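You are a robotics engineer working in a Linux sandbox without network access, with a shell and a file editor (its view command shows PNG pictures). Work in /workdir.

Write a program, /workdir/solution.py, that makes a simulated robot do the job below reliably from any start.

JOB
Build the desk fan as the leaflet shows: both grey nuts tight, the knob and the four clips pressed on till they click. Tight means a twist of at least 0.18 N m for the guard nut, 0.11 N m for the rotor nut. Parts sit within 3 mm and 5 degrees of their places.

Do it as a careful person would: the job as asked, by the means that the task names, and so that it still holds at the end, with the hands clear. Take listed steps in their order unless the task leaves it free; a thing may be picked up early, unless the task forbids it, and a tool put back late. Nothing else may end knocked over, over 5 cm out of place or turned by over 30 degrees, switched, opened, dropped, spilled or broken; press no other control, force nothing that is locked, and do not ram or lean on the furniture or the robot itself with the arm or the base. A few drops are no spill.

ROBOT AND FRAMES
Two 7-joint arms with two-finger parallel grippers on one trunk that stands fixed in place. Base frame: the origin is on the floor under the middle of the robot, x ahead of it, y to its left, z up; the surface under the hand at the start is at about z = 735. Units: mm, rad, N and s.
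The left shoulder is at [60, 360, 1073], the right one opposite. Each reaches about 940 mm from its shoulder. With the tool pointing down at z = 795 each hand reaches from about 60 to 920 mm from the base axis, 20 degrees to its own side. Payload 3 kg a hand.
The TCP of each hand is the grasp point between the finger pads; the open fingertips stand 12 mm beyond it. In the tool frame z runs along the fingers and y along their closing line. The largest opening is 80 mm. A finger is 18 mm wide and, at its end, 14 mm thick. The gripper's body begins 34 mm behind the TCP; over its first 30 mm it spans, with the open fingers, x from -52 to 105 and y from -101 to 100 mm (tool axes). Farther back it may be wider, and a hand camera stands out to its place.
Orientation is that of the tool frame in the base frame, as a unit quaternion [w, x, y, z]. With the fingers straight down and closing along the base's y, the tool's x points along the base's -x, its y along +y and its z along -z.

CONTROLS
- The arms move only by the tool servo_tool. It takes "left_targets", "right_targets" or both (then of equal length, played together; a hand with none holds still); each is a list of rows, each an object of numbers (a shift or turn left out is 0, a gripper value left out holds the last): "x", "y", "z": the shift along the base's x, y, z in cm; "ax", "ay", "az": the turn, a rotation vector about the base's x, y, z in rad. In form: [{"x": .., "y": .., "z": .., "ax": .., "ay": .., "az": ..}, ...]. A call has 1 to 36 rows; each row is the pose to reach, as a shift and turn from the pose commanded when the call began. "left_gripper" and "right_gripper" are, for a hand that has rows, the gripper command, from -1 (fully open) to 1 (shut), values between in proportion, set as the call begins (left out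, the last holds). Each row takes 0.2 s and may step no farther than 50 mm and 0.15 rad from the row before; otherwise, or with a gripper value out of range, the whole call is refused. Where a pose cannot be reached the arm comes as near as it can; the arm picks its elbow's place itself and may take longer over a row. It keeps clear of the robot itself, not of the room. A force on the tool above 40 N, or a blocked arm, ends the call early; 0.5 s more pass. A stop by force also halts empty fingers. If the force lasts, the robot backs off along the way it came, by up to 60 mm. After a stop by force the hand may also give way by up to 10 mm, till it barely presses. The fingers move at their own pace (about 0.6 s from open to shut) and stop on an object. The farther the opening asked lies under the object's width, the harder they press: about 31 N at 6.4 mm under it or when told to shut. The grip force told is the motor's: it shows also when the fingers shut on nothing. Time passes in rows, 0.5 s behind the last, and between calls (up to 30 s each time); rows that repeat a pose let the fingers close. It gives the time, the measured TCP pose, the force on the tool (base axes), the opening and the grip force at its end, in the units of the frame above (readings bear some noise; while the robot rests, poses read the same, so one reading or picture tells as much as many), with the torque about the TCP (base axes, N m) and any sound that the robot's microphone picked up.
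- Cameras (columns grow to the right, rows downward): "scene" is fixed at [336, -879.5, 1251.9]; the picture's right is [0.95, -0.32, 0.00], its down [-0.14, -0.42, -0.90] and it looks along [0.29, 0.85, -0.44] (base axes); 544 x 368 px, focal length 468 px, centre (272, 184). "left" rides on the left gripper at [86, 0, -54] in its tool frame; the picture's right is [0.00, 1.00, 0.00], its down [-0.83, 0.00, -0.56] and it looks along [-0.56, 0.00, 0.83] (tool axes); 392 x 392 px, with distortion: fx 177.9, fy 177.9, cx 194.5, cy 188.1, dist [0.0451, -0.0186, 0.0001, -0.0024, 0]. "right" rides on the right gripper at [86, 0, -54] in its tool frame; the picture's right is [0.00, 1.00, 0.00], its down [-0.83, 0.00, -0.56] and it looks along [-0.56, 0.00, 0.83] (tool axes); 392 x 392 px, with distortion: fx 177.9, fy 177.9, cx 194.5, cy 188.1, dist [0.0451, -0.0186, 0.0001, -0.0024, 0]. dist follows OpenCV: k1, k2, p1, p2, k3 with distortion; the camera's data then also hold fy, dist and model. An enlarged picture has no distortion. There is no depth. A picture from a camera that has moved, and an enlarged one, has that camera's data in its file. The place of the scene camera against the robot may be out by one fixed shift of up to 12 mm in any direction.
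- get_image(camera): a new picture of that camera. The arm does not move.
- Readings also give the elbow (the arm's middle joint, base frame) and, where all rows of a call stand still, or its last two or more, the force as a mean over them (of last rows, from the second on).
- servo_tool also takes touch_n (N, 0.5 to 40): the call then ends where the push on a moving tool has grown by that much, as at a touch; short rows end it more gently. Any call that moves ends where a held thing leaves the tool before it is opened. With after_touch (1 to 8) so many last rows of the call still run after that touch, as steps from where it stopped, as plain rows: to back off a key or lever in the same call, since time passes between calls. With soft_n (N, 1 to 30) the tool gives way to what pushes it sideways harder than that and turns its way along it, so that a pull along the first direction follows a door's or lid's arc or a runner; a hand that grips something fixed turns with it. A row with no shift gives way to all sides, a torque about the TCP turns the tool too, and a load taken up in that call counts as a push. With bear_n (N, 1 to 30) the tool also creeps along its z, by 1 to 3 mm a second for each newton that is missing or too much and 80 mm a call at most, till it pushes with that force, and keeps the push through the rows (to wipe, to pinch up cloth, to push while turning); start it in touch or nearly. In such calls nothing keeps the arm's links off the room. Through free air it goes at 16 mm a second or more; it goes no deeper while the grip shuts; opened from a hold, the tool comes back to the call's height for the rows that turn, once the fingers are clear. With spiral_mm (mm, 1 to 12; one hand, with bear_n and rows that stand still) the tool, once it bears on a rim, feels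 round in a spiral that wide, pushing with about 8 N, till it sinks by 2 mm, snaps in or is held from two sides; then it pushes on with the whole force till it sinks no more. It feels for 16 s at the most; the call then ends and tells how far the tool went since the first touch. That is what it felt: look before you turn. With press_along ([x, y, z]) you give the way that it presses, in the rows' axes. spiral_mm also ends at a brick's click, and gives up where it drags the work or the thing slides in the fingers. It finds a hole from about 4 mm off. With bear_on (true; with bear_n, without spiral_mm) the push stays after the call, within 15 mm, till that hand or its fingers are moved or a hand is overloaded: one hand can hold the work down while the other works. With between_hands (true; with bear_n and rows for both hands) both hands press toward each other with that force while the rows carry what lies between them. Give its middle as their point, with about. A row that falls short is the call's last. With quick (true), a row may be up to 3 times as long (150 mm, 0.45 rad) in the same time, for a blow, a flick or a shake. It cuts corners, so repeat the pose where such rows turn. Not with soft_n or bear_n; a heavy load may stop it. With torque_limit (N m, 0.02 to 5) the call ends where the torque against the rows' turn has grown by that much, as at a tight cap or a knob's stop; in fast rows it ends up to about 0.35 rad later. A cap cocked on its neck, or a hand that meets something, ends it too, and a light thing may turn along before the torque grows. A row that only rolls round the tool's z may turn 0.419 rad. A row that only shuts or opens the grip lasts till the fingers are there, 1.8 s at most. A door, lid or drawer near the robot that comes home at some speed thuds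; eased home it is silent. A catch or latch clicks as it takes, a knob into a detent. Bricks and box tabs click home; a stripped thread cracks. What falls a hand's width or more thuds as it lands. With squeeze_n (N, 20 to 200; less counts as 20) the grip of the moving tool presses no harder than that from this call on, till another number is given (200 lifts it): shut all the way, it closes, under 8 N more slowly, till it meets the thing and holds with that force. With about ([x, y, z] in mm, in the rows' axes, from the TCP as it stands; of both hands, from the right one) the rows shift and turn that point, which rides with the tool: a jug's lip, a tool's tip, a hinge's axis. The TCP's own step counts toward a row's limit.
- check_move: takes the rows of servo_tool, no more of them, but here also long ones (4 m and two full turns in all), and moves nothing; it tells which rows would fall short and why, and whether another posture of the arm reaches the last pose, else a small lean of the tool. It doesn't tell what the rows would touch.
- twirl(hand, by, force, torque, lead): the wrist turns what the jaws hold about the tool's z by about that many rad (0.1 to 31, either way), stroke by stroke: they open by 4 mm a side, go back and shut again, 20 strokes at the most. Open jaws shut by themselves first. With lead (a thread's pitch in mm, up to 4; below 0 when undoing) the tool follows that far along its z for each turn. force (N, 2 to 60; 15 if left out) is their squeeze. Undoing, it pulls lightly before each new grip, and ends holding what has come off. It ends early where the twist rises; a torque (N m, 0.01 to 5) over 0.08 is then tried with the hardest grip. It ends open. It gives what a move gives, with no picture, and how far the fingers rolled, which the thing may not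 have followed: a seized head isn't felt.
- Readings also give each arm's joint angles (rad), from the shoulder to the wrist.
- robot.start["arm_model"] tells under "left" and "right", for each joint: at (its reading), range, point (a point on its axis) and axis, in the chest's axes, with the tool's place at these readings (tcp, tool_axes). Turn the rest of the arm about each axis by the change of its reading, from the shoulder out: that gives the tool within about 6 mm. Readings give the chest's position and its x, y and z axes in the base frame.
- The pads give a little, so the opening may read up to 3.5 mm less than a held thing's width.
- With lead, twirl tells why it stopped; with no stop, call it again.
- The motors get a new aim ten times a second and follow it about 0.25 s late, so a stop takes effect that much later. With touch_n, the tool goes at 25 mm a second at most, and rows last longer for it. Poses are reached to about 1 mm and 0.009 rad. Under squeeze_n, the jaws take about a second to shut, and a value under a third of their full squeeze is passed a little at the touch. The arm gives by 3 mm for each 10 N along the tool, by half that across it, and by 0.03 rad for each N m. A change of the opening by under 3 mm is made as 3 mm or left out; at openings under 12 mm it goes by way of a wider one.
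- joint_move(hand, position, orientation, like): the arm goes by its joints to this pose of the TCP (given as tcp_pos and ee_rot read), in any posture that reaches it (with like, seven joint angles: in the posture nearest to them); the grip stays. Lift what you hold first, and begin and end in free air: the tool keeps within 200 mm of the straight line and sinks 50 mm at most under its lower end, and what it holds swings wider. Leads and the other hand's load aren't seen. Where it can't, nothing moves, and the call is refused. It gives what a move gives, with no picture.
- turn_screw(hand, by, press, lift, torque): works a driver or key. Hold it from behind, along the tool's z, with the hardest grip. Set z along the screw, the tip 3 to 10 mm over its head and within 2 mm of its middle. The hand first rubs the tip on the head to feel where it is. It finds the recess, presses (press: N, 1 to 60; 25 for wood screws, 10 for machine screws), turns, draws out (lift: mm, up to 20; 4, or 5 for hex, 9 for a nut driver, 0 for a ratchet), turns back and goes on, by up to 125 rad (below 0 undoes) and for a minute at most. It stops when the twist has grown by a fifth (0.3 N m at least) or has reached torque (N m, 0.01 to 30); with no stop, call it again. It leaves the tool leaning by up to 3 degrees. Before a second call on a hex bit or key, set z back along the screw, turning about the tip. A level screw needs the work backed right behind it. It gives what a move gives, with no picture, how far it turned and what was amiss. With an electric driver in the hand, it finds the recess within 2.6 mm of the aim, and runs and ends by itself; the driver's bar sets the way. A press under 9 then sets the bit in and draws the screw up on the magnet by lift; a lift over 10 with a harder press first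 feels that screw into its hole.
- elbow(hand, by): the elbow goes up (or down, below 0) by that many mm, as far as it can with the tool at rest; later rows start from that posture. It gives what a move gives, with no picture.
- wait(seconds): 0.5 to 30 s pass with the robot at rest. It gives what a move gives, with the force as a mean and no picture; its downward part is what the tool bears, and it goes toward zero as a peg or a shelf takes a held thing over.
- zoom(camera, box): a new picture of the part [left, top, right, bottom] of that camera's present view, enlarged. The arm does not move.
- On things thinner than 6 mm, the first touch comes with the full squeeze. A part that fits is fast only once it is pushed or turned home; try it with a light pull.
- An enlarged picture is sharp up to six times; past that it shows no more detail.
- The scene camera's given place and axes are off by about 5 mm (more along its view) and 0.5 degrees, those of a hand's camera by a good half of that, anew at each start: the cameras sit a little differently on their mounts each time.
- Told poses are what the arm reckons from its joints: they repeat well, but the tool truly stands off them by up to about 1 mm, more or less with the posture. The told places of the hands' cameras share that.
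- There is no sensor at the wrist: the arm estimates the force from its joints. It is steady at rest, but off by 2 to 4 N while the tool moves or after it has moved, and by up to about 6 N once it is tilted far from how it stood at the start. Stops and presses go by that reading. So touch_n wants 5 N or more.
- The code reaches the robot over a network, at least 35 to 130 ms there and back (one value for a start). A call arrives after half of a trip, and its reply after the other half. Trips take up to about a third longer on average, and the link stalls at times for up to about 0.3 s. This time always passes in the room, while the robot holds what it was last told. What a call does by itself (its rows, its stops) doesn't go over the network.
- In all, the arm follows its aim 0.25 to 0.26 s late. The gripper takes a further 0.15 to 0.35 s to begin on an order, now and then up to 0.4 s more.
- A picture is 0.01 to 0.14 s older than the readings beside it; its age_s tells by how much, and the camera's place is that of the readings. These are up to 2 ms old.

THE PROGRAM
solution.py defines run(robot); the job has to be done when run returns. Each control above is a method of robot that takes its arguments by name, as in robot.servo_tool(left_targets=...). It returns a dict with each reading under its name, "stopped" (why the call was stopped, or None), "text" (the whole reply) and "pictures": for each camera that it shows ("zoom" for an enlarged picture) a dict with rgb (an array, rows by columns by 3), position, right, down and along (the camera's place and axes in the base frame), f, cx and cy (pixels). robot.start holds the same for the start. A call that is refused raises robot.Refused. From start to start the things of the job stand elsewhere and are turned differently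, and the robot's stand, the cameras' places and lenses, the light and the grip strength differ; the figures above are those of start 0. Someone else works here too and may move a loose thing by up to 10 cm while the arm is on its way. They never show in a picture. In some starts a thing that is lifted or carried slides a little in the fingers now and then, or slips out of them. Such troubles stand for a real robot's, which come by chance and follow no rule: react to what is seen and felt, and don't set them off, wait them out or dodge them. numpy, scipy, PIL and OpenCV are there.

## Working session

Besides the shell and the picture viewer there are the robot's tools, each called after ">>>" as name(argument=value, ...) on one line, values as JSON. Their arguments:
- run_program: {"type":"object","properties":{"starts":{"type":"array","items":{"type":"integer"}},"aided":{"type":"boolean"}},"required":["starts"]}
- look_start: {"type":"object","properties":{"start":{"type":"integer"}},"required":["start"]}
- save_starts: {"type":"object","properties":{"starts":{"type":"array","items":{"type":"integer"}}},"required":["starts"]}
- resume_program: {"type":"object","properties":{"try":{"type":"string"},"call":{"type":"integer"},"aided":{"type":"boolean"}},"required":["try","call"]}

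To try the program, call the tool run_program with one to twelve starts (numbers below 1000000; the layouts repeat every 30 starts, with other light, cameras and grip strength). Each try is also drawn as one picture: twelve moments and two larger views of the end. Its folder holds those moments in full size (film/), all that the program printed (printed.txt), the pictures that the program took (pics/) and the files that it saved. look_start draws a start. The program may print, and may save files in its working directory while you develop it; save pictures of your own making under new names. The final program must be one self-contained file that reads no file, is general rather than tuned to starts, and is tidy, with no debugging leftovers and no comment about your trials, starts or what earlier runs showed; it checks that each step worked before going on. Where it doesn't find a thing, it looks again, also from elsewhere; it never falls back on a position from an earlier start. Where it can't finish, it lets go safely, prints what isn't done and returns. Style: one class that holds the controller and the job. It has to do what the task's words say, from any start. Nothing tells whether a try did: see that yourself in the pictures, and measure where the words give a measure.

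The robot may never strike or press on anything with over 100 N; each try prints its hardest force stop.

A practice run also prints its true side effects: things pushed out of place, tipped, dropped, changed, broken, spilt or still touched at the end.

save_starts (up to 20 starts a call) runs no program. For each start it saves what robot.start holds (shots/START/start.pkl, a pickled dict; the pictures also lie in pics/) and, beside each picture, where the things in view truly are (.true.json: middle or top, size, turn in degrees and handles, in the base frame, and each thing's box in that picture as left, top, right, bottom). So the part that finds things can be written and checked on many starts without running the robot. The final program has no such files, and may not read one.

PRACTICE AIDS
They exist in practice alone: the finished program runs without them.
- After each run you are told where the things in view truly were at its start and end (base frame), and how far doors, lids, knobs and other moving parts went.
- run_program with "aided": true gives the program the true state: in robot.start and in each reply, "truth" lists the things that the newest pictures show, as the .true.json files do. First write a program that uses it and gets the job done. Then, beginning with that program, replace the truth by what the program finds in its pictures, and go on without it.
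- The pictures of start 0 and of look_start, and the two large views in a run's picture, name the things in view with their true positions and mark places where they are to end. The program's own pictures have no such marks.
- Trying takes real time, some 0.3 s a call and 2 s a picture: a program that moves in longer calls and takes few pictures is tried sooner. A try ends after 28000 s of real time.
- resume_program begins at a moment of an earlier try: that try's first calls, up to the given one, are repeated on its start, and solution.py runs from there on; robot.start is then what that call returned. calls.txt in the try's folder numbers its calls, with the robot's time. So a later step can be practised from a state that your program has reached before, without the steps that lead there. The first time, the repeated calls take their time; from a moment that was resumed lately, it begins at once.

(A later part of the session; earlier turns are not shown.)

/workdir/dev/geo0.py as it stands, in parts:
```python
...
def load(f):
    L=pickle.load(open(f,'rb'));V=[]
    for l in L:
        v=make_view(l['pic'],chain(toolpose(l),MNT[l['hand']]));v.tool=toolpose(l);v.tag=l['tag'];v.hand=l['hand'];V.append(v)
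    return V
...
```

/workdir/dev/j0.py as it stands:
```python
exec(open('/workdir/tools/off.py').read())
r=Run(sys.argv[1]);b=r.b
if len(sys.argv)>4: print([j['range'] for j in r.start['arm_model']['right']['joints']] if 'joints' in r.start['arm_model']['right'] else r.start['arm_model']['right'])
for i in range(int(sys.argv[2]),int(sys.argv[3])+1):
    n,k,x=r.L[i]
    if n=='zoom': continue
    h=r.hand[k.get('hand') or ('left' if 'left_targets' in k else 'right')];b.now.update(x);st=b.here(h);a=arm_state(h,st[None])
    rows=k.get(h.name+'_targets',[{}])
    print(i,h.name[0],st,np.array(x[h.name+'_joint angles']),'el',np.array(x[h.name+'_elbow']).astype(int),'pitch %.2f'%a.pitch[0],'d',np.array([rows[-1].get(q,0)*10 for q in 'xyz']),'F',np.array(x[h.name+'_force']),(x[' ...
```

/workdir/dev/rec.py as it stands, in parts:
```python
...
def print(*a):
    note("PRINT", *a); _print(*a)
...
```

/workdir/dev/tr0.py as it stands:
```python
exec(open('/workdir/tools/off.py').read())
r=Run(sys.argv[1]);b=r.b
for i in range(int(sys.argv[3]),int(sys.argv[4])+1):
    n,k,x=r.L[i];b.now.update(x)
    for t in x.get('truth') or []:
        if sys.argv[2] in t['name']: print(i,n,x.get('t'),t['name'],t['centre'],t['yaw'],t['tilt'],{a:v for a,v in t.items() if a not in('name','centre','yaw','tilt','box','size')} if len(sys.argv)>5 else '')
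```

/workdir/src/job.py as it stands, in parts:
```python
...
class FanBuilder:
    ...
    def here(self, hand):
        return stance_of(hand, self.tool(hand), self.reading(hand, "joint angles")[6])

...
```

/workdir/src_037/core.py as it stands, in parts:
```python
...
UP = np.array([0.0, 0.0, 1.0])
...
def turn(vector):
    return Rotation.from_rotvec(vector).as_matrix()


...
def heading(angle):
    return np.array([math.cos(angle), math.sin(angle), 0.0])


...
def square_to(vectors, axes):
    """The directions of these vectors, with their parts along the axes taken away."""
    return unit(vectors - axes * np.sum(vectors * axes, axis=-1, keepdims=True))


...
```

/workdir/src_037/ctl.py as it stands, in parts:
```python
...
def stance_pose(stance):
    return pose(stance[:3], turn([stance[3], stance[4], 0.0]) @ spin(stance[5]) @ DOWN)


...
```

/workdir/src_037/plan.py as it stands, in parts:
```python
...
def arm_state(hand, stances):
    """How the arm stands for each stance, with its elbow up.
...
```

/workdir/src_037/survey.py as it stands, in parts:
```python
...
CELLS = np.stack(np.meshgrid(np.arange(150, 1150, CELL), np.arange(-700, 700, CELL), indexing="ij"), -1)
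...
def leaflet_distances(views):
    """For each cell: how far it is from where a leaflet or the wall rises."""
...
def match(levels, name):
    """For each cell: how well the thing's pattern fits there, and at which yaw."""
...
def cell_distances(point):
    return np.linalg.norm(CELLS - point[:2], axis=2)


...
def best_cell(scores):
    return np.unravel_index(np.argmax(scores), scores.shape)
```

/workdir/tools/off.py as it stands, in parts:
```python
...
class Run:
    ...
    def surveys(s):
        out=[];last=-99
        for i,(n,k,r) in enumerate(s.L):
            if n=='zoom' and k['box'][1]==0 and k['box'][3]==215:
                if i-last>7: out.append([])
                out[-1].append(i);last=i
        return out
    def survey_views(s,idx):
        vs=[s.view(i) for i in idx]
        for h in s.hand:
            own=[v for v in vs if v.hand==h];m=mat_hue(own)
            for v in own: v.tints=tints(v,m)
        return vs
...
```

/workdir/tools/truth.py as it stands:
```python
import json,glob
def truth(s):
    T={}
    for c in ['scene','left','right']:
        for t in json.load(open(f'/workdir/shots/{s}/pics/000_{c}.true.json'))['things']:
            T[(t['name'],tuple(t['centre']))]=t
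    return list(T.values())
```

```bash
cd /workdir && grep -n "SURVEY\|TRUE fan stand\|PRINT\|measure_fan<" runs/038_start7/trace.txt | cut -c1-200 | head -30; python dev/j0.py 038_start7 119 124;  python dev/tr0.py 038_start7 "fan stand" 40 340 | awk '{print $1,$2,$3,$6,$7,$8,$9}' | uniq -f3
```

```text
37:SURVEY [('stand', 657, -5), ('bowl', 542, 200), ('dome', 522, -262), ('rotor', 770, 305), ('guard nut', 715, -185), ('knob', 567, -115), ('spacer', 715, 147), ('rotor nut', 675, -302), ('clip', 702
57:c49 t=71.6 servo_tool r n=21  travel<measure_fan<site_stand | [474.7, 5.4, 969.8] F [-0.9, -0.5, 0.7] M [-0.17, -0.07, -0.06] w 24.8 0.0  | 
58:c50 t=74.6 servo_tool r n=12  travel<measure_fan<site_stand | [500.5, 4.9, 980.5] F [-0.9, -1.1, 0.3] M [-0.07, -0.08, 0.12] w 24.8 0.0  | 
59:c51 zoom right measure_fan<site_stand<<module>
60:    TRUE fan stand [434 -12 826] yaw 45 tilt 0
61:c52 zoom right measure_fan<site_stand<<module>
62:c53 zoom right measure_fan<site_stand<<module>
64:c54 zoom right measure_fan<site_stand<<module>
65:c55 zoom right measure_fan<site_stand<<module>
66:  fit006 measure_fan<site_stand  at [416.45   5.73 735.  ] moved [ 0.04 -0.07  0.  ] turn(deg) [ 0.   -0.    0.13] support 0.65
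67:  fit007 measure_fan<site_stand  at [416.39   5.72 735.  ] moved [-0.06 -0.01 -0.  ] turn(deg) [ 0. -0. -0.] support 0.88
92:PRINT Setback at 96 s: the knob slipped out of the fingers.
144:SURVEY [('stand', 412, 12), ('bowl', 542, 200), ('dome', 520, -262), ('rotor', 770, 305), ('guard nut', 715, -185), ('knob', 480, -105), ('spacer', 715, 147), ('rotor nut', 675, -305), ('clip', 69
153:PRINT Setback at 189 s: the fingers met something beside the knob.
159:    TRUE fan stand [434 -10 826] yaw 47 tilt 0
207:SURVEY [('stand', 412, 15), ('bowl', 542, 200), ('dome', 520, -262), ('rotor', 770, 305), ('guard nut', 715, -185), ('knob', 480, -105), ('spacer', 715, 147), ('rotor nut', 675, -305), ('clip', 69
216:PRINT Setback at 284 s: the fingers met something beside the knob.
222:    TRUE fan stand [434  -8 826] yaw 49 tilt 0
269:SURVEY [('stand', 420, 5), ('bowl', 542, 200), ('dome', 520, -262), ('rotor', 770, 305), ('guard nut', 715, -185), ('knob', 480, -105), ('spacer', 715, 147), ('rotor nut', 675, -305), ('clip', 697
462:PRINT Setback at 493 s: the knob isn't down on its seat.
513:SURVEY [('stand', 420, 5), ('bowl', 542, 200), ('dome', 522, -262), ('rotor', 770, 305), ('guard nut', 715, -185), ('spacer', 715, 147), ('rotor nut', 675, -305), ('clip', 697, -255), ('clip', 702
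547:c415 t=612.6 servo_tool l n=13  travel<measure_fan<measure_post | [475.1, -61.2, 981.0] F [1.6, 0.5, -1.0] M [-0.24, 0.08, -0.01] w 1.3 39.0  | 
548:c416 zoom left measure_fan<measure_post<put_on
550:c417 zoom left measure_fan<measure_post<put_on
551:  fit057 measure_fan<measure_post  at [415.89   8.21 735.  ] moved [-0.11  0.01  0.  ] turn(deg) [-0.   -0.   -0.89] support 0.61
552:  fit058 measure_fan<measure_post  at [415.85   8.2  735.  ] moved [-0.03 -0.01 -0.  ] turn(deg) [ 0. -0.  0.] support 0.91
559:PRINT Setback at 615 s: the bowl sits badly in the fingers.
562:PRINT Setback at 619 s: the bowl slipped out of the fingers.
586:SURVEY [('stand', 420, 2), ('bowl', 525, 132), ('dome', 522, -262), ('rotor', 770, 305), ('guard nut', 715, -185), ('spacer', 715, 147), ('rotor nut', 675, -305), ('clip', 695, -255), ('clip', 702
606:c458 t=675.1 servo_tool l n=12  travel<measure_fan<measure_post | [380.1, -73.1, 980.0] F [0.9, 0.0, -1.5] M [-0.05, 0.12, -0.02] w 1.6 38.9  | 
119 r [ 481.7  -106.    851.2     0.1     0.26    2.75] [-0.65  0.66  1.11  2.27 -0.54  0.83 -1.9 ] el [ 282 -436 1298] pitch 0.76 d [-298.29  224.33 -210.  ] F [ 1.9 -1.7  0.3] 
121 r [ 478.   -104.4   788.      0.11    0.26    2.75] [-0.53  0.78  0.94  2.25 -0.65  0.73 -1.86] el [ 316 -431 1264] pitch 0.63 d [ -3.8    1.71 -62.3 ] F [0.8 0.3 0.7] 
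123 r [ 478.   -103.9   767.2     0.1     0.26    2.75] [-0.48  0.81  0.89  2.23 -0.69  0.7  -1.84] el [ 325 -425 1252] pitch 0.60 d [ -0.19   0.24 -37.  ] F [ 1.  -0.6  1.2] stopped in row 7 (
124 r [ 478.2  -104.1   767.5     0.1     0.26    2.75] [-0.48  0.81  0.89  2.23 -0.69  0.7  -1.84] el [ 325 -425 1252] pitch 0.60 d [0. 0. 0.] F [ 2.  -0.9  0.5] 
40 zoom None [630.0, -4.0, 826.0] -96.0
44 servo_tool 56.8 [630.0, -4.0, 851.0] -96.0
45 servo_tool 61.6 [432.0, -13.0, 844.0] 44.0
46 servo_tool 63.8 [433.0, -12.0, 827.0] 45.0
47 servo_tool 65.6 [434.0, -12.0, 826.0] 45.0
124 servo_tool 191.1 [434.0, -10.0, 826.0] 47.0
181 servo_tool 286.0 [434.0, -8.0, 826.0] 49.0
```

```bash
cd /workdir && grep -c "leant" runs/03[3-8]_*/trace.txt | grep -v ":0"; grep -h "leant" runs/03[3-8]_*/trace.txt | sed 's/.*|//' | sort | uniq -c | sort -rn | head; python dev/j0.py 038_start14 470 480; grep -ho "| [^|]*$" runs/03[78]_*/trace.txt | sed 's/[0-9.]\+/N/g' | cut -c1-150 | sort | uniq -c | sort -rn | head -30
```

```text
runs/033_start18/trace.txt:2
runs/038_start14/trace.txt:5
      2  the left forearm leant on something, up to 6 N
      1  the right forearm leant on something, up to 46 N hardest press of base, trunk or arm so far: 45 N stops so far: 1
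      1  the right forearm leant on something, up to 11 N hardest press of base, trunk or arm so far: 45 N stops so far: 1
      1  the left forearm leant on something, up to 8 N
      1  the left forearm leant on something, up to 15 N
      1  the left forearm leant on something, up to 11 N
471 l [842.4   23.1  777.    -0.11  -0.59  -3.34] [ 0.5   1.24 -0.14  1.08 -0.13  0.25 -2.73] el [ 351  216 1098] pitch 0.27 d [ 0.  0. 25.] F [-1.8  1.9 -1.3] 
473 l [614.8  200.7  771.1    0.12  -0.59  -2.94] [ 0.98  0.8  -0.62  2.33 -0.02 -0.32 -2.31] el [ 252  160 1245] pitch 0.26 d [-226.78  176.03   -6.5 ] F [-2.3  1.1 -1.1] 
474 l [617.   198.9  752.4    0.12  -0.59  -2.94] [ 0.94  0.84 -0.55  2.29  0.09 -0.35 -2.4 ] el [ 261  158 1230] pitch 0.27 d [  0.82  -1.57 -20.6 ] F [-2.6  2.2  3.4] 
475 l [616.5  198.6  750.6    0.12  -0.59  -2.95] [ 0.93  0.84 -0.55  2.29  0.09 -0.35 -2.4 ] el [ 263  158 1229] pitch 0.26 d [0. 0. 0.] F [-1.5  0.3 -0.9] 
476 l [615.5  197.9  800.     0.11  -0.59  -2.95] [ 1.    0.71 -0.63  2.36  0.07 -0.27 -2.43] el [ 238  171 1269] pitch 0.24 d [ 0.  0. 50.] F [-1.4  1.6 -1.1] 
477 l [596.9  143.4  811.4    0.     0.    -1.96] [ 0.81  0.56 -0.41  2.09  0.41  0.57 -1.85] el [ 244  215 1301] pitch 0.53 d [-18.84 -54.26  11.  ] F [-1.6  2.2 -3.5] 
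479 l [620.7  199.6  790.    -0.     0.    -1.97] [ 0.68  0.61 -0.38  2.06  0.43  0.55 -1.98] el [ 270  230 1287] pitch 0.50 d [ 23.73  55.97 -20.9 ] F [-1.1  1.2 -2.6] 
   6388 | 
     91 | heard: snap
     48 | right hand out of reach, approached as far as the arm can: row N
     42 | fingers rolled: N strokes: N stopped: the twist at the wrist rose to the torque asked for
     32 | left hand out of reach, approached as far as the arm can: row N
      6 | left hand out of reach, approached as far as the arm can: row N (row N: the arm is stretched; short by N mm and N rad)
      5 | the left forearm leant on something, up to N N
      3 | heard: thud
```

```bash
cd /workdir && cat > dev/am0.py <<'E'
exec(open('/workdir/tools/off.py').read())
r=Run('038_start14')
import pprint
pprint.pprint(r.start['arm_model'],width=200,compact=True)
E
python dev/am0.py
```

```text
{'left': {'at': [0.20124, -0.01292, 0.07383, 1.95442, 0.00105, 1.20009, 0.27437],
          'axis': [[0.0, 0.0, -1.0], [0.1999, 0.9798, 0.0], [0.0126, -0.0026, -0.9999], [0.2717, 0.9624, 0.0009], [-0.897, 0.2529, 0.3624], [0.2714, 0.9625, -0.0001], [0.0001, 0.0, 1.0]],
          'point': [[60.0, 360.0, 0.0], [60.0, 360.0, 0.0], [56.0, 360.8, 316.0], [135.4, 338.4, 317.0], [508.6, 233.1, 254.7], [508.6, 233.1, 254.7], [593.3, 209.2, 147.7]],
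          'range': [[-2.86234, 2.86234], [-1.72788, 1.72788], [-2.86234, 2.86234], [0.10472, 3.03687], [-2.86234, 2.86234], [-0.57596, 3.12414], [-3.64774, 2.07694]],
          'slides': [False, False, False, False, False, False, False],
          'tcp': [593.3, 209.2, 47.7],
          'tool_axes': [[-1.0, 0.0004, 0.0001], [0.0004, 1.0, 0.0], [-0.0001, 0.0, -1.0]]},
 'right': {'at': [0.04259, -0.17523, 0.08151, 2.40018, 0.01833, 0.91577, 0.11118],
           'axis': [[0.0, 0.0, 1.0], [-0.0425, 0.9991, 0.0], [-0.1741, -0.0074, 0.9847], [-0.1224, 0.9924, -0.0142], [0.7883, 0.0886, -0.6089], [-0.1114, 0.9938, 0.0003], [0.0003, 0.0003, -1.0]],
           'point': [[60.0, -360.0, 0.0], [60.0, -360.0, 0.0], [5.0, -362.3, 311.2], [85.6, -352.2, 325.5], [438.0, -311.1, 157.1], [438.0, -311.1, 157.1], [525.5, -301.3, 50.1]],
           'range': [[-2.86234, 2.86234], [-1.72788, 1.72788], [-2.86234, 2.86234], [0.10472, 3.03687], [-2.86234, 2.86234], [-0.57596, 3.12414], [-3.64774, 2.07694]],
           'slides': [False, False, False, False, False, False, False],
           'tcp': [525.6, -301.2, -49.9],
           'tool_axes': [[-1.0, -0.0004, -0.0003], [-0.0004, 1.0, 0.0003], [0.0003, 0.0003, -1.0]]}}
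```

```bash
cd /workdir && cat > dev/am1.py <<'E'
exec(open('/workdir/tools/off.py').read())
def fk(r,h,x):
    m=r.start['arm_model'][h.name];q=np.array(x[h.name+'_joint angles'])-m['at']
    R=np.eye(3);t=np.zeros(3);P=[];A=[]
    for p,a,d in zip(np.array(m['point']),np.array(m['axis']),q):
        P.append(R@p+t+[0,0,1073]);A.append(R@a);Q=turn(a*d)
        t=t+R@(p-Q@p);R=R@Q
    return np.array(P),np.array(A)
if __name__=='__main__':
  r=Run(sys.argv[1]);b=r.b
  for i in range(int(sys.argv[2]),int(sys.argv[3])+1):
    n,k,x=r.L[i]
    if n=='zoom': continue
    h=r.hand[k.get('hand') or ('left' if 'left_targets' in k else 'right')];b.now.update(x);st=b.here(h);a=arm_state(h,st[None])
    P,A=fk(r,h,x)
    print(i,'wrist',P[5],'model',a.balls[0,1,:3],'side',A[5],'model',(a.balls[0,2,:3]-a.balls[0,1,:3])/75,'fore',-A[4],'model',(a.balls[0,4,:3]-a.balls[0,1,:3])/90)
E
python dev/am1.py 038_start14 466 477;  python dev/am1.py 038_start7 119 124
```

```text
466 wrist [669.21  95.66 914.43] model [672.16  99.41 915.97] side [0.51 0.83 0.22] model [0.54 0.8  0.25] fore [ 0.7  -0.25 -0.67] model [-0.69  0.29  0.67]
468 wrist [668.22  93.04 877.52] model [672.49  99.34 879.68] side [0.5  0.83 0.23] model [0.56 0.78 0.27] fore [ 0.7  -0.23 -0.67] model [-0.68  0.29  0.67]
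469 wrist [668.22  93.04 877.52] model [672.57  99.32 879.77] side [0.5  0.83 0.23] model [0.56 0.78 0.27] fore [ 0.7  -0.23 -0.67] model [-0.68  0.29  0.67]
471 wrist [668.49  92.53 901.79] model [672.89  98.66 904.08] side [0.5  0.83 0.23] model [0.55 0.79 0.27] fore [ 0.7  -0.24 -0.67] model [-0.69  0.29  0.67]
473 wrist [439.15 232.03 907.74] model [537.39 249.18 976.65] side [0.47 0.78 0.42] model [ 0.71 -0.57  0.4 ] fore [ 0.31  0.3  -0.9 ] model [-0.43  0.1   0.9 ]
474 wrist [437.52 223.82 885.86] model [543.1  244.02 960.  ] side [0.4  0.83 0.38] model [ 0.68 -0.62  0.38] fore [ 0.28  0.29 -0.92] model [-0.42  0.1   0.9 ]
475 wrist [437.37 224.66 884.3 ] model [543.45 244.2  958.39] side [0.4  0.83 0.38] model [ 0.69 -0.62  0.38] fore [ 0.27  0.29 -0.92] model [-0.41  0.1   0.9 ]
476 wrist [436.07 221.55 933.32] model [ 529.34  253.62 1000.16] side [0.39 0.85 0.37] model [ 0.77 -0.45  0.46] fore [ 0.33  0.25 -0.91] model [-0.45  0.1   0.89]
477 wrist [ 509.81  152.81 1018.53] model [ 515.57  176.11 1018.55] side [0.11 0.99 0.  ] model [0.38 0.93 0.  ] fore [ 0.54 -0.06 -0.84] model [-0.47  0.19  0.86]
119 wrist [ 476.66 -193.28 1058.61] model [ 452.14 -153.24 1069.12] side [-0.71  0.65  0.26] model [-0.27  0.95  0.17] fore [-0.31 -0.62  0.72] model [-0.47 -0.25  0.85]
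121 wrist [ 477.33 -196.02  993.55] model [ 448.75 -150.09 1006.29] side [-0.74  0.61  0.27] model [-0.22  0.96  0.17] fore [-0.22 -0.6   0.77] model [-0.36 -0.19  0.91]
123 wrist [ 477.7  -195.35  972.73] model [ 448.39 -147.61  985.85] side [-0.76  0.6   0.27] model [-0.23  0.96  0.16] fore [-0.19 -0.59  0.78] model [-0.33 -0.18  0.93]
124 wrist [ 477.7  -195.35  972.73] model [ 448.55 -147.82  986.14] side [-0.76  0.6   0.27] model [-0.22  0.96  0.16] fore [-0.19 -0.59  0.78] model [-0.33 -0.18  0.93]
```

```bash
cd /workdir && cat > dev/am2.py <<'E'
exec(open('/workdir/dev/am1.py').read().split("if __name__")[0])
import os
out=[]
for d in sorted(glob.glob('runs/03[3578]_*')):
    if not glob.glob(d+'/replies.*'): continue
    r=Run(os.path.basename(d));b=r.b
    for i,(n,k,x) in enumerate(r.L):
        if n not in('servo_tool',): continue
        h=r.hand['left' if 'left_targets' in k else 'right'];b.now.update(x);st=b.here(h)
        P,A=fk(r,h,x)
        out.append((d,i,h.side,st,P,A,np.array(x[h.name+'_joint angles'])))
    del r
pickle.dump(out,open('v/postures.pkl','wb'));print(len(out))
E
python dev/am2.py
cat > dev/am3.py <<'E'
exec(open('/workdir/tools/off.py').read())
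out=pickle.load(open('v/postures.pkl','rb'))
rows=[]
for d,i,side,st,P,A,q in out:
    h=SimpleNamespace(side=side,shoulder=np.array([60,side*360,1073.]))
    a=arm_state(h,st[None]);down=stance_pose(st).axes[:,2];fl=st[:3]-207*down
    other=fl+88*square_to(square_to(h.shoulder-fl,UP),down)
    if P[5][2]<990: rows.append((np.linalg.norm(a.balls[0,1,:3]-P[5]),np.linalg.norm(other-P[5]),P[5][2],a.balls[0,1,2],a.pitch[0],q[5],np.linalg.norm(st[3:5]),d,i))
rows.sort(reverse=True);seen=set()
print(len(rows))
for r in rows[:400]:
    key=(r[-2],r[-1]//15)
    if key in seen: continue
    seen.add(key);print('%.0f other %.0f  z %.0f model z %.0f pitch %.2f q6 %.2f lean %.2f %s %d'%r)
    if len(seen)>28: break
E
python dev/am3.py
```

```text
6987
858
177 other 11  z 826 model z 956 pitch 0.02 q6 -0.47 lean 0.82 runs/038_start25 272
176 other 7  z 830 model z 957 pitch 0.01 q6 -0.46 lean 0.81 runs/038_start25 301
156 other 68  z 859 model z 966 pitch -0.14 q6 -0.38 lean 0.81 runs/038_start14 217
131 other 6  z 884 model z 958 pitch 0.26 q6 -0.35 lean 0.60 runs/038_start14 475
117 other 17  z 854 model z 929 pitch -0.04 q6 -0.22 lean 0.81 runs/038_start25 244
76 other 48  z 965 model z 985 pitch 0.48 q6 0.62 lean 0.27 runs/037_start2 72
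74 other 47  z 978 model z 998 pitch 0.51 q6 0.63 lean 0.28 runs/037_start2 77
71 other 45  z 977 model z 997 pitch 0.53 q6 0.64 lean 0.28 runs/038_start14 70
71 other 44  z 965 model z 984 pitch 0.50 q6 0.61 lean 0.27 runs/037_start5 72
71 other 44  z 980 model z 999 pitch 0.53 q6 0.63 lean 0.28 runs/038_start14 76
70 other 19  z 937 model z 957 pitch 0.24 q6 0.09 lean 0.28 runs/038_start16 88
70 other 42  z 966 model z 984 pitch 0.51 q6 0.60 lean 0.28 runs/038_start26 72
69 other 42  z 966 model z 985 pitch 0.51 q6 0.59 lean 0.28 runs/037_start15 73
69 other 42  z 979 model z 997 pitch 0.53 q6 0.62 lean 0.28 runs/037_start5 77
68 other 41  z 979 model z 997 pitch 0.53 q6 0.62 lean 0.28 runs/038_start26 77
67 other 40  z 979 model z 998 pitch 0.52 q6 0.60 lean 0.27 runs/037_start15 78
67 other 28  z 964 model z 983 pitch 0.36 q6 0.29 lean 0.28 runs/038_start16 99
66 other 34  z 964 model z 983 pitch 0.47 q6 0.48 lean 0.28 runs/038_start20 97
64 other 28  z 934 model z 949 pitch 0.30 q6 0.25 lean 0.28 runs/038_start20 86
64 other 34  z 966 model z 984 pitch 0.48 q6 0.49 lean 0.28 runs/037_start13 72
63 other 63  z 958 model z 958 pitch 0.42 q6 0.89 lean 0.01 runs/037_start2 448
62 other 34  z 979 model z 997 pitch 0.50 q6 0.51 lean 0.28 runs/037_start13 78
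62 other 62  z 984 model z 983 pitch 0.46 q6 0.91 lean 0.01 runs/037_start2 450
58 other 38  z 973 model z 986 pitch 0.60 q6 0.70 lean 0.28 runs/038_start7 123
56 other 56  z 957 model z 957 pitch 0.44 q6 0.73 lean 0.01 runs/038_start20 223
54 other 54  z 982 model z 981 pitch 0.48 q6 0.76 lean 0.01 runs/038_start20 225
51 other 23  z 972 model z 986 pitch 0.52 q6 0.50 lean 0.28 runs/037_start3 75
51 other 23  z 972 model z 986 pitch 0.52 q6 0.50 lean 0.28 runs/037_start3 74
51 other 27  z 983 model z 998 pitch 0.62 q6 0.64 lean 0.28 runs/037_start13 58
```

```bash
cd /workdir && cat > dev/sv2.py <<'E'
exec(open('/workdir/tools/off.py').read())
import os
for d in sys.argv[1:]:
    r=Run(os.path.basename(d));idx=r.surveys()[0][:12];vs=r.survey_views(idx)
    lv=functools.lru_cache(None)(functools.partial(overhead,vs));lf=leaflet_distances(vs)
    sc,y=match(lv,'stand');T=[t for t in r.start['truth'] if 'stand' in t['name']][0]
    sh=np.array(T['centre'][:2])-25*heading(math.radians(T['yaw']-90))[:2];s=''
    for k in range(3):
        c=best_cell(sc);s+=' | %.2f d=%.0f lf=%.0f'%(sc[c],np.linalg.norm(CELLS[c]-sh),lf[c]);sc[cell_distances(CELLS[c])<25]=0
    print(d,s)
E
python dev/sv2.py runs/038_* runs/037_*
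```

```text
runs/038_start14  | 0.96 d=5 lf=195 | 0.34 d=460 lf=40 | 0.32 d=191 lf=18
runs/038_start16  | 1.00 d=49 lf=238 | 1.00 d=1 lf=190 | 0.63 d=47 lf=222
runs/038_start20  | 0.94 d=3 lf=142 | 0.42 d=268 lf=0 | 0.42 d=523 lf=0
runs/038_start22  | 0.95 d=4 lf=272 | 0.48 d=330 lf=0 | 0.43 d=322 lf=0
runs/038_start25  | 0.93 d=1 lf=142 | 0.41 d=455 lf=242 | 0.37 d=361 lf=452
runs/038_start26  | 0.77 d=10 lf=200 | 0.48 d=262 lf=272 | 0.38 d=315 lf=0
runs/038_start27  | 0.86 d=4 lf=190 | 0.46 d=321 lf=0 | 0.44 d=259 lf=0
runs/038_start28  | 0.90 d=4 lf=180 | 0.45 d=312 lf=418 | 0.41 d=232 lf=0
runs/038_start29  | 0.84 d=4 lf=210 | 0.42 d=231 lf=292 | 0.40 d=258 lf=0
runs/038_start7  | 0.93 d=3 lf=140 | 0.49 d=246 lf=0 | 0.48 d=226 lf=0
runs/037_start11  | 1.00 d=3 lf=208 | 0.88 d=48 lf=255 | 0.62 d=23 lf=215
runs/037_start13  | 0.99 d=3 lf=165 | 0.48 d=222 lf=312 | 0.46 d=23 lf=170
runs/037_start15  | 0.89 d=5 lf=210 | 0.40 d=354 lf=0 | 0.39 d=244 lf=0
runs/037_start17  | 0.92 d=4 lf=172 | 0.44 d=27 lf=185 | 0.41 d=319 lf=0
runs/037_start19  | 0.97 d=3 lf=210 | 0.58 d=46 lf=228 | 0.57 d=48 lf=248
runs/037_start2  | 0.93 d=3 lf=162 | 0.48 d=226 lf=0 | 0.48 d=240 lf=2
runs/037_start3  | 0.88 d=7 lf=268 | 0.43 d=596 lf=0 | 0.42 d=370 lf=0
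runs/037_start5  | 0.83 d=3 lf=205 | 0.49 d=200 lf=290 | 0.44 d=420 lf=200
runs/037_start6  | 1.00 d=1 lf=272 | 0.42 d=291 lf=408 | 0.40 d=417 lf=0
runs/037_start8  | 0.80 d=5 lf=262 | 0.39 d=384 lf=0 | 0.36 d=299 lf=0
```

```bash
cd /workdir && cp -r src src_038 && cat tools/sub.py && cat dev/pl0.py && python dev/pl0.py > v/pl_before.txt 2>&1; tail -32 v/pl_before.txt | cut -c1-220
```

```text
def sub(path, old, new, count=1):
    path='/workdir/src/'+path+'.py' if '/' not in path else path
    s=open(path).read()
    assert s.count(old)>=1, (path, old)
    if count==1: assert s.count(old)==1, (path, old, s.count(old))
    open(path,'w').write(s.replace(old,new))
def between(path, start, end, new):
    path='/workdir/src/'+path+'.py' if '/' not in path else path
    s=open(path).read()
    assert s.count(start)==1,(start,s.count(start))
    i=s.index(start);j=s.index(end,i+1) if end else len(s)
    open(path,'w').write(s[:i]+new+s[j:])
import sys,pickle,time
sys.path.insert(0,'/workdir/tools')
exec(''.join(open('/workdir/src/'+f+'.py').read() for f in('core','models','survey','plan','job')))
from truth import truth
N={'fan stand':'stand','bowl guard':'bowl','domed guard':'dome','fan rotor':'rotor','speed knob':'knob','guard nut':'guard nut','shaft spacer':'spacer','rotor nut':'rotor nut','guard clip':'clip'}
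for s in map(int,sys.argv[1:]) if sys.argv[1:] else range(30):
    t0=time.time()
    b=FanBuilder(SimpleNamespace(start=pickle.load(open(f'/workdir/shots/{s}/start.pkl','rb'))))
    for t in truth(s):
        if t['name'] not in N: continue
        n=N[t['name']];at=np.array([*t['centre'][:2],TABLE]);a=math.radians(t['yaw'])
        if n=='stand': b.stand=thing(n,pose(at-25*heading(a-math.pi/2),spin(a-math.pi/2)))
        else: b.loose.append(thing(n,pose(at,spin(a*(n in GUARDS)))))
    b.map_room((CELLS[...,0]>230)&(CELLS[...,1]<330)&(CELLS[...,1]>-380))
    spot=b.work_spot();pre=''
    for it in list(b.loose):
        if np.linalg.norm(it.at-spot)<elbow_room(it.name)-CELL:
            c,h,g=b.plan_grip(it,ANY_LEAN);b.loose=[i for i in b.loose if i is not it];h.holds=thing(it.name,inverse(g));it.at=b.plan_release(h,b.free_spots(h,[thing('stand',pose(spot))])).at;h.holds=None;b.loose.append(it);pre+=f'ASIDE {it.name} {c:.0f} {it.at[:2]}'
    c,h,g=b.plan_grip(b.stand,(0,));yaws=b.stand_choices(spot)
    h.holds=thing('stand',inverse(g));b.now[h.name+'_tcp_pos']=chain(b.stand,g).at;b.stand=None
    f=b.plan_release(h,yaws);b.stand=thing('stand',f);h.holds=None
    out=f"{s}: {pre} {spot[:2].astype(int)} {yaw_of(f):.1f} c{c:.0f}{h.name[0]}"
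    for n,peg in [(n,0) for n in("knob","bowl","guard nut","spacer","rotor","rotor nut","dome")]+[('clip',k) for k in range(4)]:
        c,h,g,it=min([(*b.plan_grip(i,PARTS[n].leans,goal=chain(b.seat(n,peg),pose((PARTS[n].rest-PARTS[n].seat)*UP))),i) for i in b.loose if i.name==n],key=lambda p:p[0])
        tag=''
        if not np.isfinite(c):
            c,h,g=b.plan_grip(it,ANY_LEAN);tag='F'
        lean=math.acos(min(1,-g.axes[2,2]))
        out+=f" | {n[0]+n[-1]} {tag}{h.name[0]}{c:.0f}"+(f"/{lean:.2f}" if lean>.01 and n!='knob' else '')
        if tag: g=grips_of(n,PARTS[n].leans)[0]
        b.loose=[i for i in b.loose if i is not it];h.holds=thing(n,inverse(g));p=PARTS[n]
        try:
            f=b.plan_release(h,[(0,pose(b.seat(n,peg).at+(p.rest-p.seat)*UP,spin(y))) for y in yaw_of(b.stand)+(YAWS[::8] if n in GUARDS else YAWS)],2)
            out+=" %.0f"%b.costs(h,[b.carrying(h,f)],opening_for(n),berth=2)[0]
        except Trouble: out+=' XX'
        h.holds=None
        if n in('knob','clip'):
            try: b.hand_at(n,b.seat(n,peg),p.leans[:1])
            except Trouble: out+=' PP'
        b.fitted.append((n,peg))
    print(out.replace('0.','.').replace(' | ','|'),'%.0fs'%(time.time()-t0))
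0:  [370 -70] -.8 c3r|kb r43 35|bl l6 10|gt r15 40|sr r18 49|rr l4 4|rt r3 0|de r3 1|cp r5 7|cp r12 30|cp r11 11|cp r12 9 5s
1:  [347 -92] .8 c4r|kb r43 38|bl l6 11|gt r19 40|sr l19 54|rr l20 5|rt r4 0|de r3 1|cp r12 29|cp r16/.15 18|cp r25/.15 16|cp l38/.30 26 4s
2:  [410 -22] -.8 c4r|kb r27 35|bl l6 9|gt r17 40|sr l28 50|rr l13 1|rt l3 1|de r3 1|cp r5 7|cp r13 32|cp r14 7|cp r36/.30 25 4s
3:  [420   0] .8 c3l|kb l40 35|bl l6 9|gt r23 40|sr l18 49|rr l21/.15 6|rt r23/.15 6|de r3 1|cp l12 6|cp r5 7|cp r5 6|cp r5 7 5s
4:  [420   0] -.8 c3r|kb l39 41|bl l6 9|gt r15 40|sr l37/.15 53|rr Fl30/.30 0|rt r3 0|de r3 1|cp r5 7|cp r13 33|cp r12 7|cp r21/.15 11 5s
5:  [420   0] -.8 c4r|kb r36 35|bl l6 9|gt l16 40|sr l24 49|rr l7 0|rt r7 0|de r3 1|cp r5 7|cp l13/.15 11|cp r5 7|cp r11 6 4s
6:  [420   0] .0 c3l|kb l43 36|bl l6 9|gt r15 40|sr r22 49|rr l12 0|rt r9 0|de r3 0|cp r7 14|cp r13 32|cp r5 6|cp r33/.30 22 4s
7:  [412   5] -.8 c6r|kb l35 41|bl l6 9|gt r15 40|sr l18 49|rr l4 0|rt r3 0|de r3 1|cp r5 7|cp r13 33|cp r5 8|cp Fr37/.45 6 5s
8:  [420   0] -.8 c3l|kb l47 41|bl l6 9|gt r25 40|sr l18 49|rr l8 0|rt r11/.15 6|de r3 1|cp r5 7|cp l8 6|cp r5 7|cp r21/.15 11 5s
9:  [347 -35] .6 c3l|kb l32 35|bl l6 9|gt r23 40|sr l18 51|rr l4 2|rt r3 0|de r3 0|cp l5 6|cp r11 28|cp l19/.15 21|cp r22/.15 11 5s
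10:  [395 165] 1.0 c3r|kb r47 57|bl l7 9|gt l17 40|sr l25/.15 53|rr l22/.15 6|rt r11 8|de r5 9|cp r15 41|cp r7 15|cp r6 10|cp r8 16 5s
11:  [395  50] 1.0 c3l|kb l31 35|bl l6 9|gt r16 42|sr l21 49|rr l7 0|rt r9 3|de r4 3|cp l5 7|cp r6 9|cp r12/.15 11|cp r24/.15 18 5s
12:  [420   0] -.8 c5r|kb l28 41|bl l6 9|gt r17 40|sr l33/.15 53|rr l11 0|rt l29/.30 12|de r3 1|cp r5 7|cp r13 33|cp r14 7|cp l23/.15 19 5s
13:  [377  15] -.8 c6r|kb r25 35|bl l6 9|gt r26 41|sr r57/.30 48|rr l12 0|rt r35/.30 13|de r3 2|cp r5 8|cp r13 34|cp r8 8|cp r34/.30 25 5s
14:  [420   0] -.8 c4r|kb r44 35|bl l6 9|gt r24 40|sr l20 49|rr Fl68/.60 0|rt l13 0|de r3 1|cp r5 7|cp r13 33|cp r11 7|cp Fl53/.60 33 6s
15:  [420   0] .8 c4l|kb l40 35|bl l6 9|gt r15 40|sr l25 49|rr l23/.15 6|rt r6 0|de r3 1|cp l5 6|cp r10 7|cp r12 6|cp l21/.15 14 4s
16:  [367   0] 1.0 c3l|kb l25 35|bl l6 9|gt r17 40|sr l33/.15 53|rr l21/.15 6|rt r3 0|de r3 0|cp l9 6|cp r12 14|cp l18/.15 19|cp r50/.30 21 4s
17:  [347 -70] .8 c4l|kb r48 38|bl l6 9|gt r17 40|sr l19 53|rr l4 4|rt l4 4|de r3 1|cp l9 6|cp r15 34|cp l35/.30 29|cp l38/.30 25 5s
18:  [420   0] -.8 c4l|kb l47 41|bl l6 9|gt l21 40|sr r35/.15 53|rr l4 0|rt r12 0|de r3 1|cp r5 7|cp l14 6|cp r15 7|cp Fr42/.45 6 5s
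19:  [412 -47] -1.4 c3r|kb l34 63|bl l6 9|gt l26 42|sr r21 49|rr l9 2|rt r24/.15 6|de r3 0|cp r5 6|cp r12 30|cp r13/.15 14|cp r24/.15 11 5s
20:  [370 -62] .8 c6l|kb l25 35|bl l6 9|gt r15 40|sr l19 52|rr l12 3|rt l4 3|de r3 1|cp l5 6|cp r11 10|cp r12 9|cp r32/.30 21 5s
21:  [ 350 -105] -.8 c3r|kb l48 46|bl l6 12|gt r19 40|sr r27 49|rr l10 5|rt r3 0|de r4 1|cp r5 8|cp r11 28|cp r11 18|cp r20/.15 16 4s
22:  [420   0] -.8 c4l|kb l27 41|bl l6 9|gt r21 40|sr l18 49|rr l12 0|rt r5 0|de r3 1|cp r5 7|cp l15 6|cp r8 7|cp r23/.15 11 5s
23:  [347  65] -.8 c5r|kb l27 38|bl l6 9|gt l32/.15 47|sr l21 49|rr l3 0|rt r5 3|de r4 4|cp r6 10|cp r20/.15 22|cp r21/.15 22|cp r36/.30 20 5s
24:  [347 -32] .8 c10r|kb l33 35|bl l6 9|gt r17 40|sr r36/.15 53|rr l6 2|rt l23/.15 8|de r3 1|cp r12 32|cp r18 29|cp r23/.30 25|cp Fl36/.45 9 5s
25:  [347  32] -.6 c24r|kb r26 35|bl l6 11|gt r28 42|sr r18 51|rr Flinf 0|rt r9 2|de r3 2|cp r6 10|cp l9 11|cp r12 29|cp l26/.15 17 5s
26:  [420   0] -.8 c5r|kb r30 35|bl l6 9|gt l34/.15 47|sr l33/.15 53|rr l3 0|rt r3 0|de r3 1|cp r5 7|cp r16/.15 19|cp r10 7|cp r24/.15 11 4s
27:  [365 -37] .8 c5r|kb l37 35|bl l6 9|gt r15 40|sr l18 51|rr l33/.15 8|rt r10 0|de r3 1|cp l12/.15 11|cp r10 23|cp r5 7|cp r8 7 4s
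28:  [402 -40] -.8 c4r|kb r25 35|bl l6 9|gt r15 40|sr r20 49|rr l16 2|rt r14 0|de r6 1|cp r5 7|cp l7 6|cp r5 7|cp r10 6 5s
29:  [420   0] -1.4 c4l|kb l35 61|bl l6 9|gt r18 40|sr r19 49|rr l6 0|rt l29/.30 12|de r3 0|cp r9 6|cp r18/.15 18|cp r14 13|cp r24/.15 11 4s
```

```bash
cd /workdir && for r in runs/038_*; do echo -n "$r: "; grep TWISTS $r/trace.txt | awk '{printf "%s%s ", ($2=="{}"?"  idle ":"tw "), $NF}'; echo; done; for r in runs/038_start{22,29}; do grep "HEIGHT clip" $r/trace.txt | awk '{printf "%.1f ",$3}'; echo; grep -c "heard: snap" $r/trace.txt; done
```

```text
runs/038_start14:   idle 0.11 tw 0.49   idle -0.06 tw 0.18 
runs/038_start16:   idle 0.03 tw 0.52 
runs/038_start20:   idle 0.04 tw 0.54   idle 0.14 tw 0.38 
runs/038_start22:   idle 0.01 tw 0.16   idle -0.04 tw 0.40   idle -0.21 tw 0.08 
runs/038_start25:   idle -0.08 tw 0.52   idle -0.05 tw 0.27 
runs/038_start26:   idle -0.16 tw 0.17   idle -0.13 tw 0.21 
runs/038_start27: 
runs/038_start28:   idle -0.11 tw 0.38   idle -0.08 tw 0.10 
runs/038_start29:   idle 0.02 tw 0.44   idle -0.10 tw 0.22 
runs/038_start7:   idle -0.02 tw 0.47   idle -0.08 tw 0.18 
-0.1 -0.9 0.8 0.5 1.2 -0.3 1.0 -0.3 
5
1.5 0.2 1.7 -0.8 1.8 0.1 1.6 0.2 
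5
```

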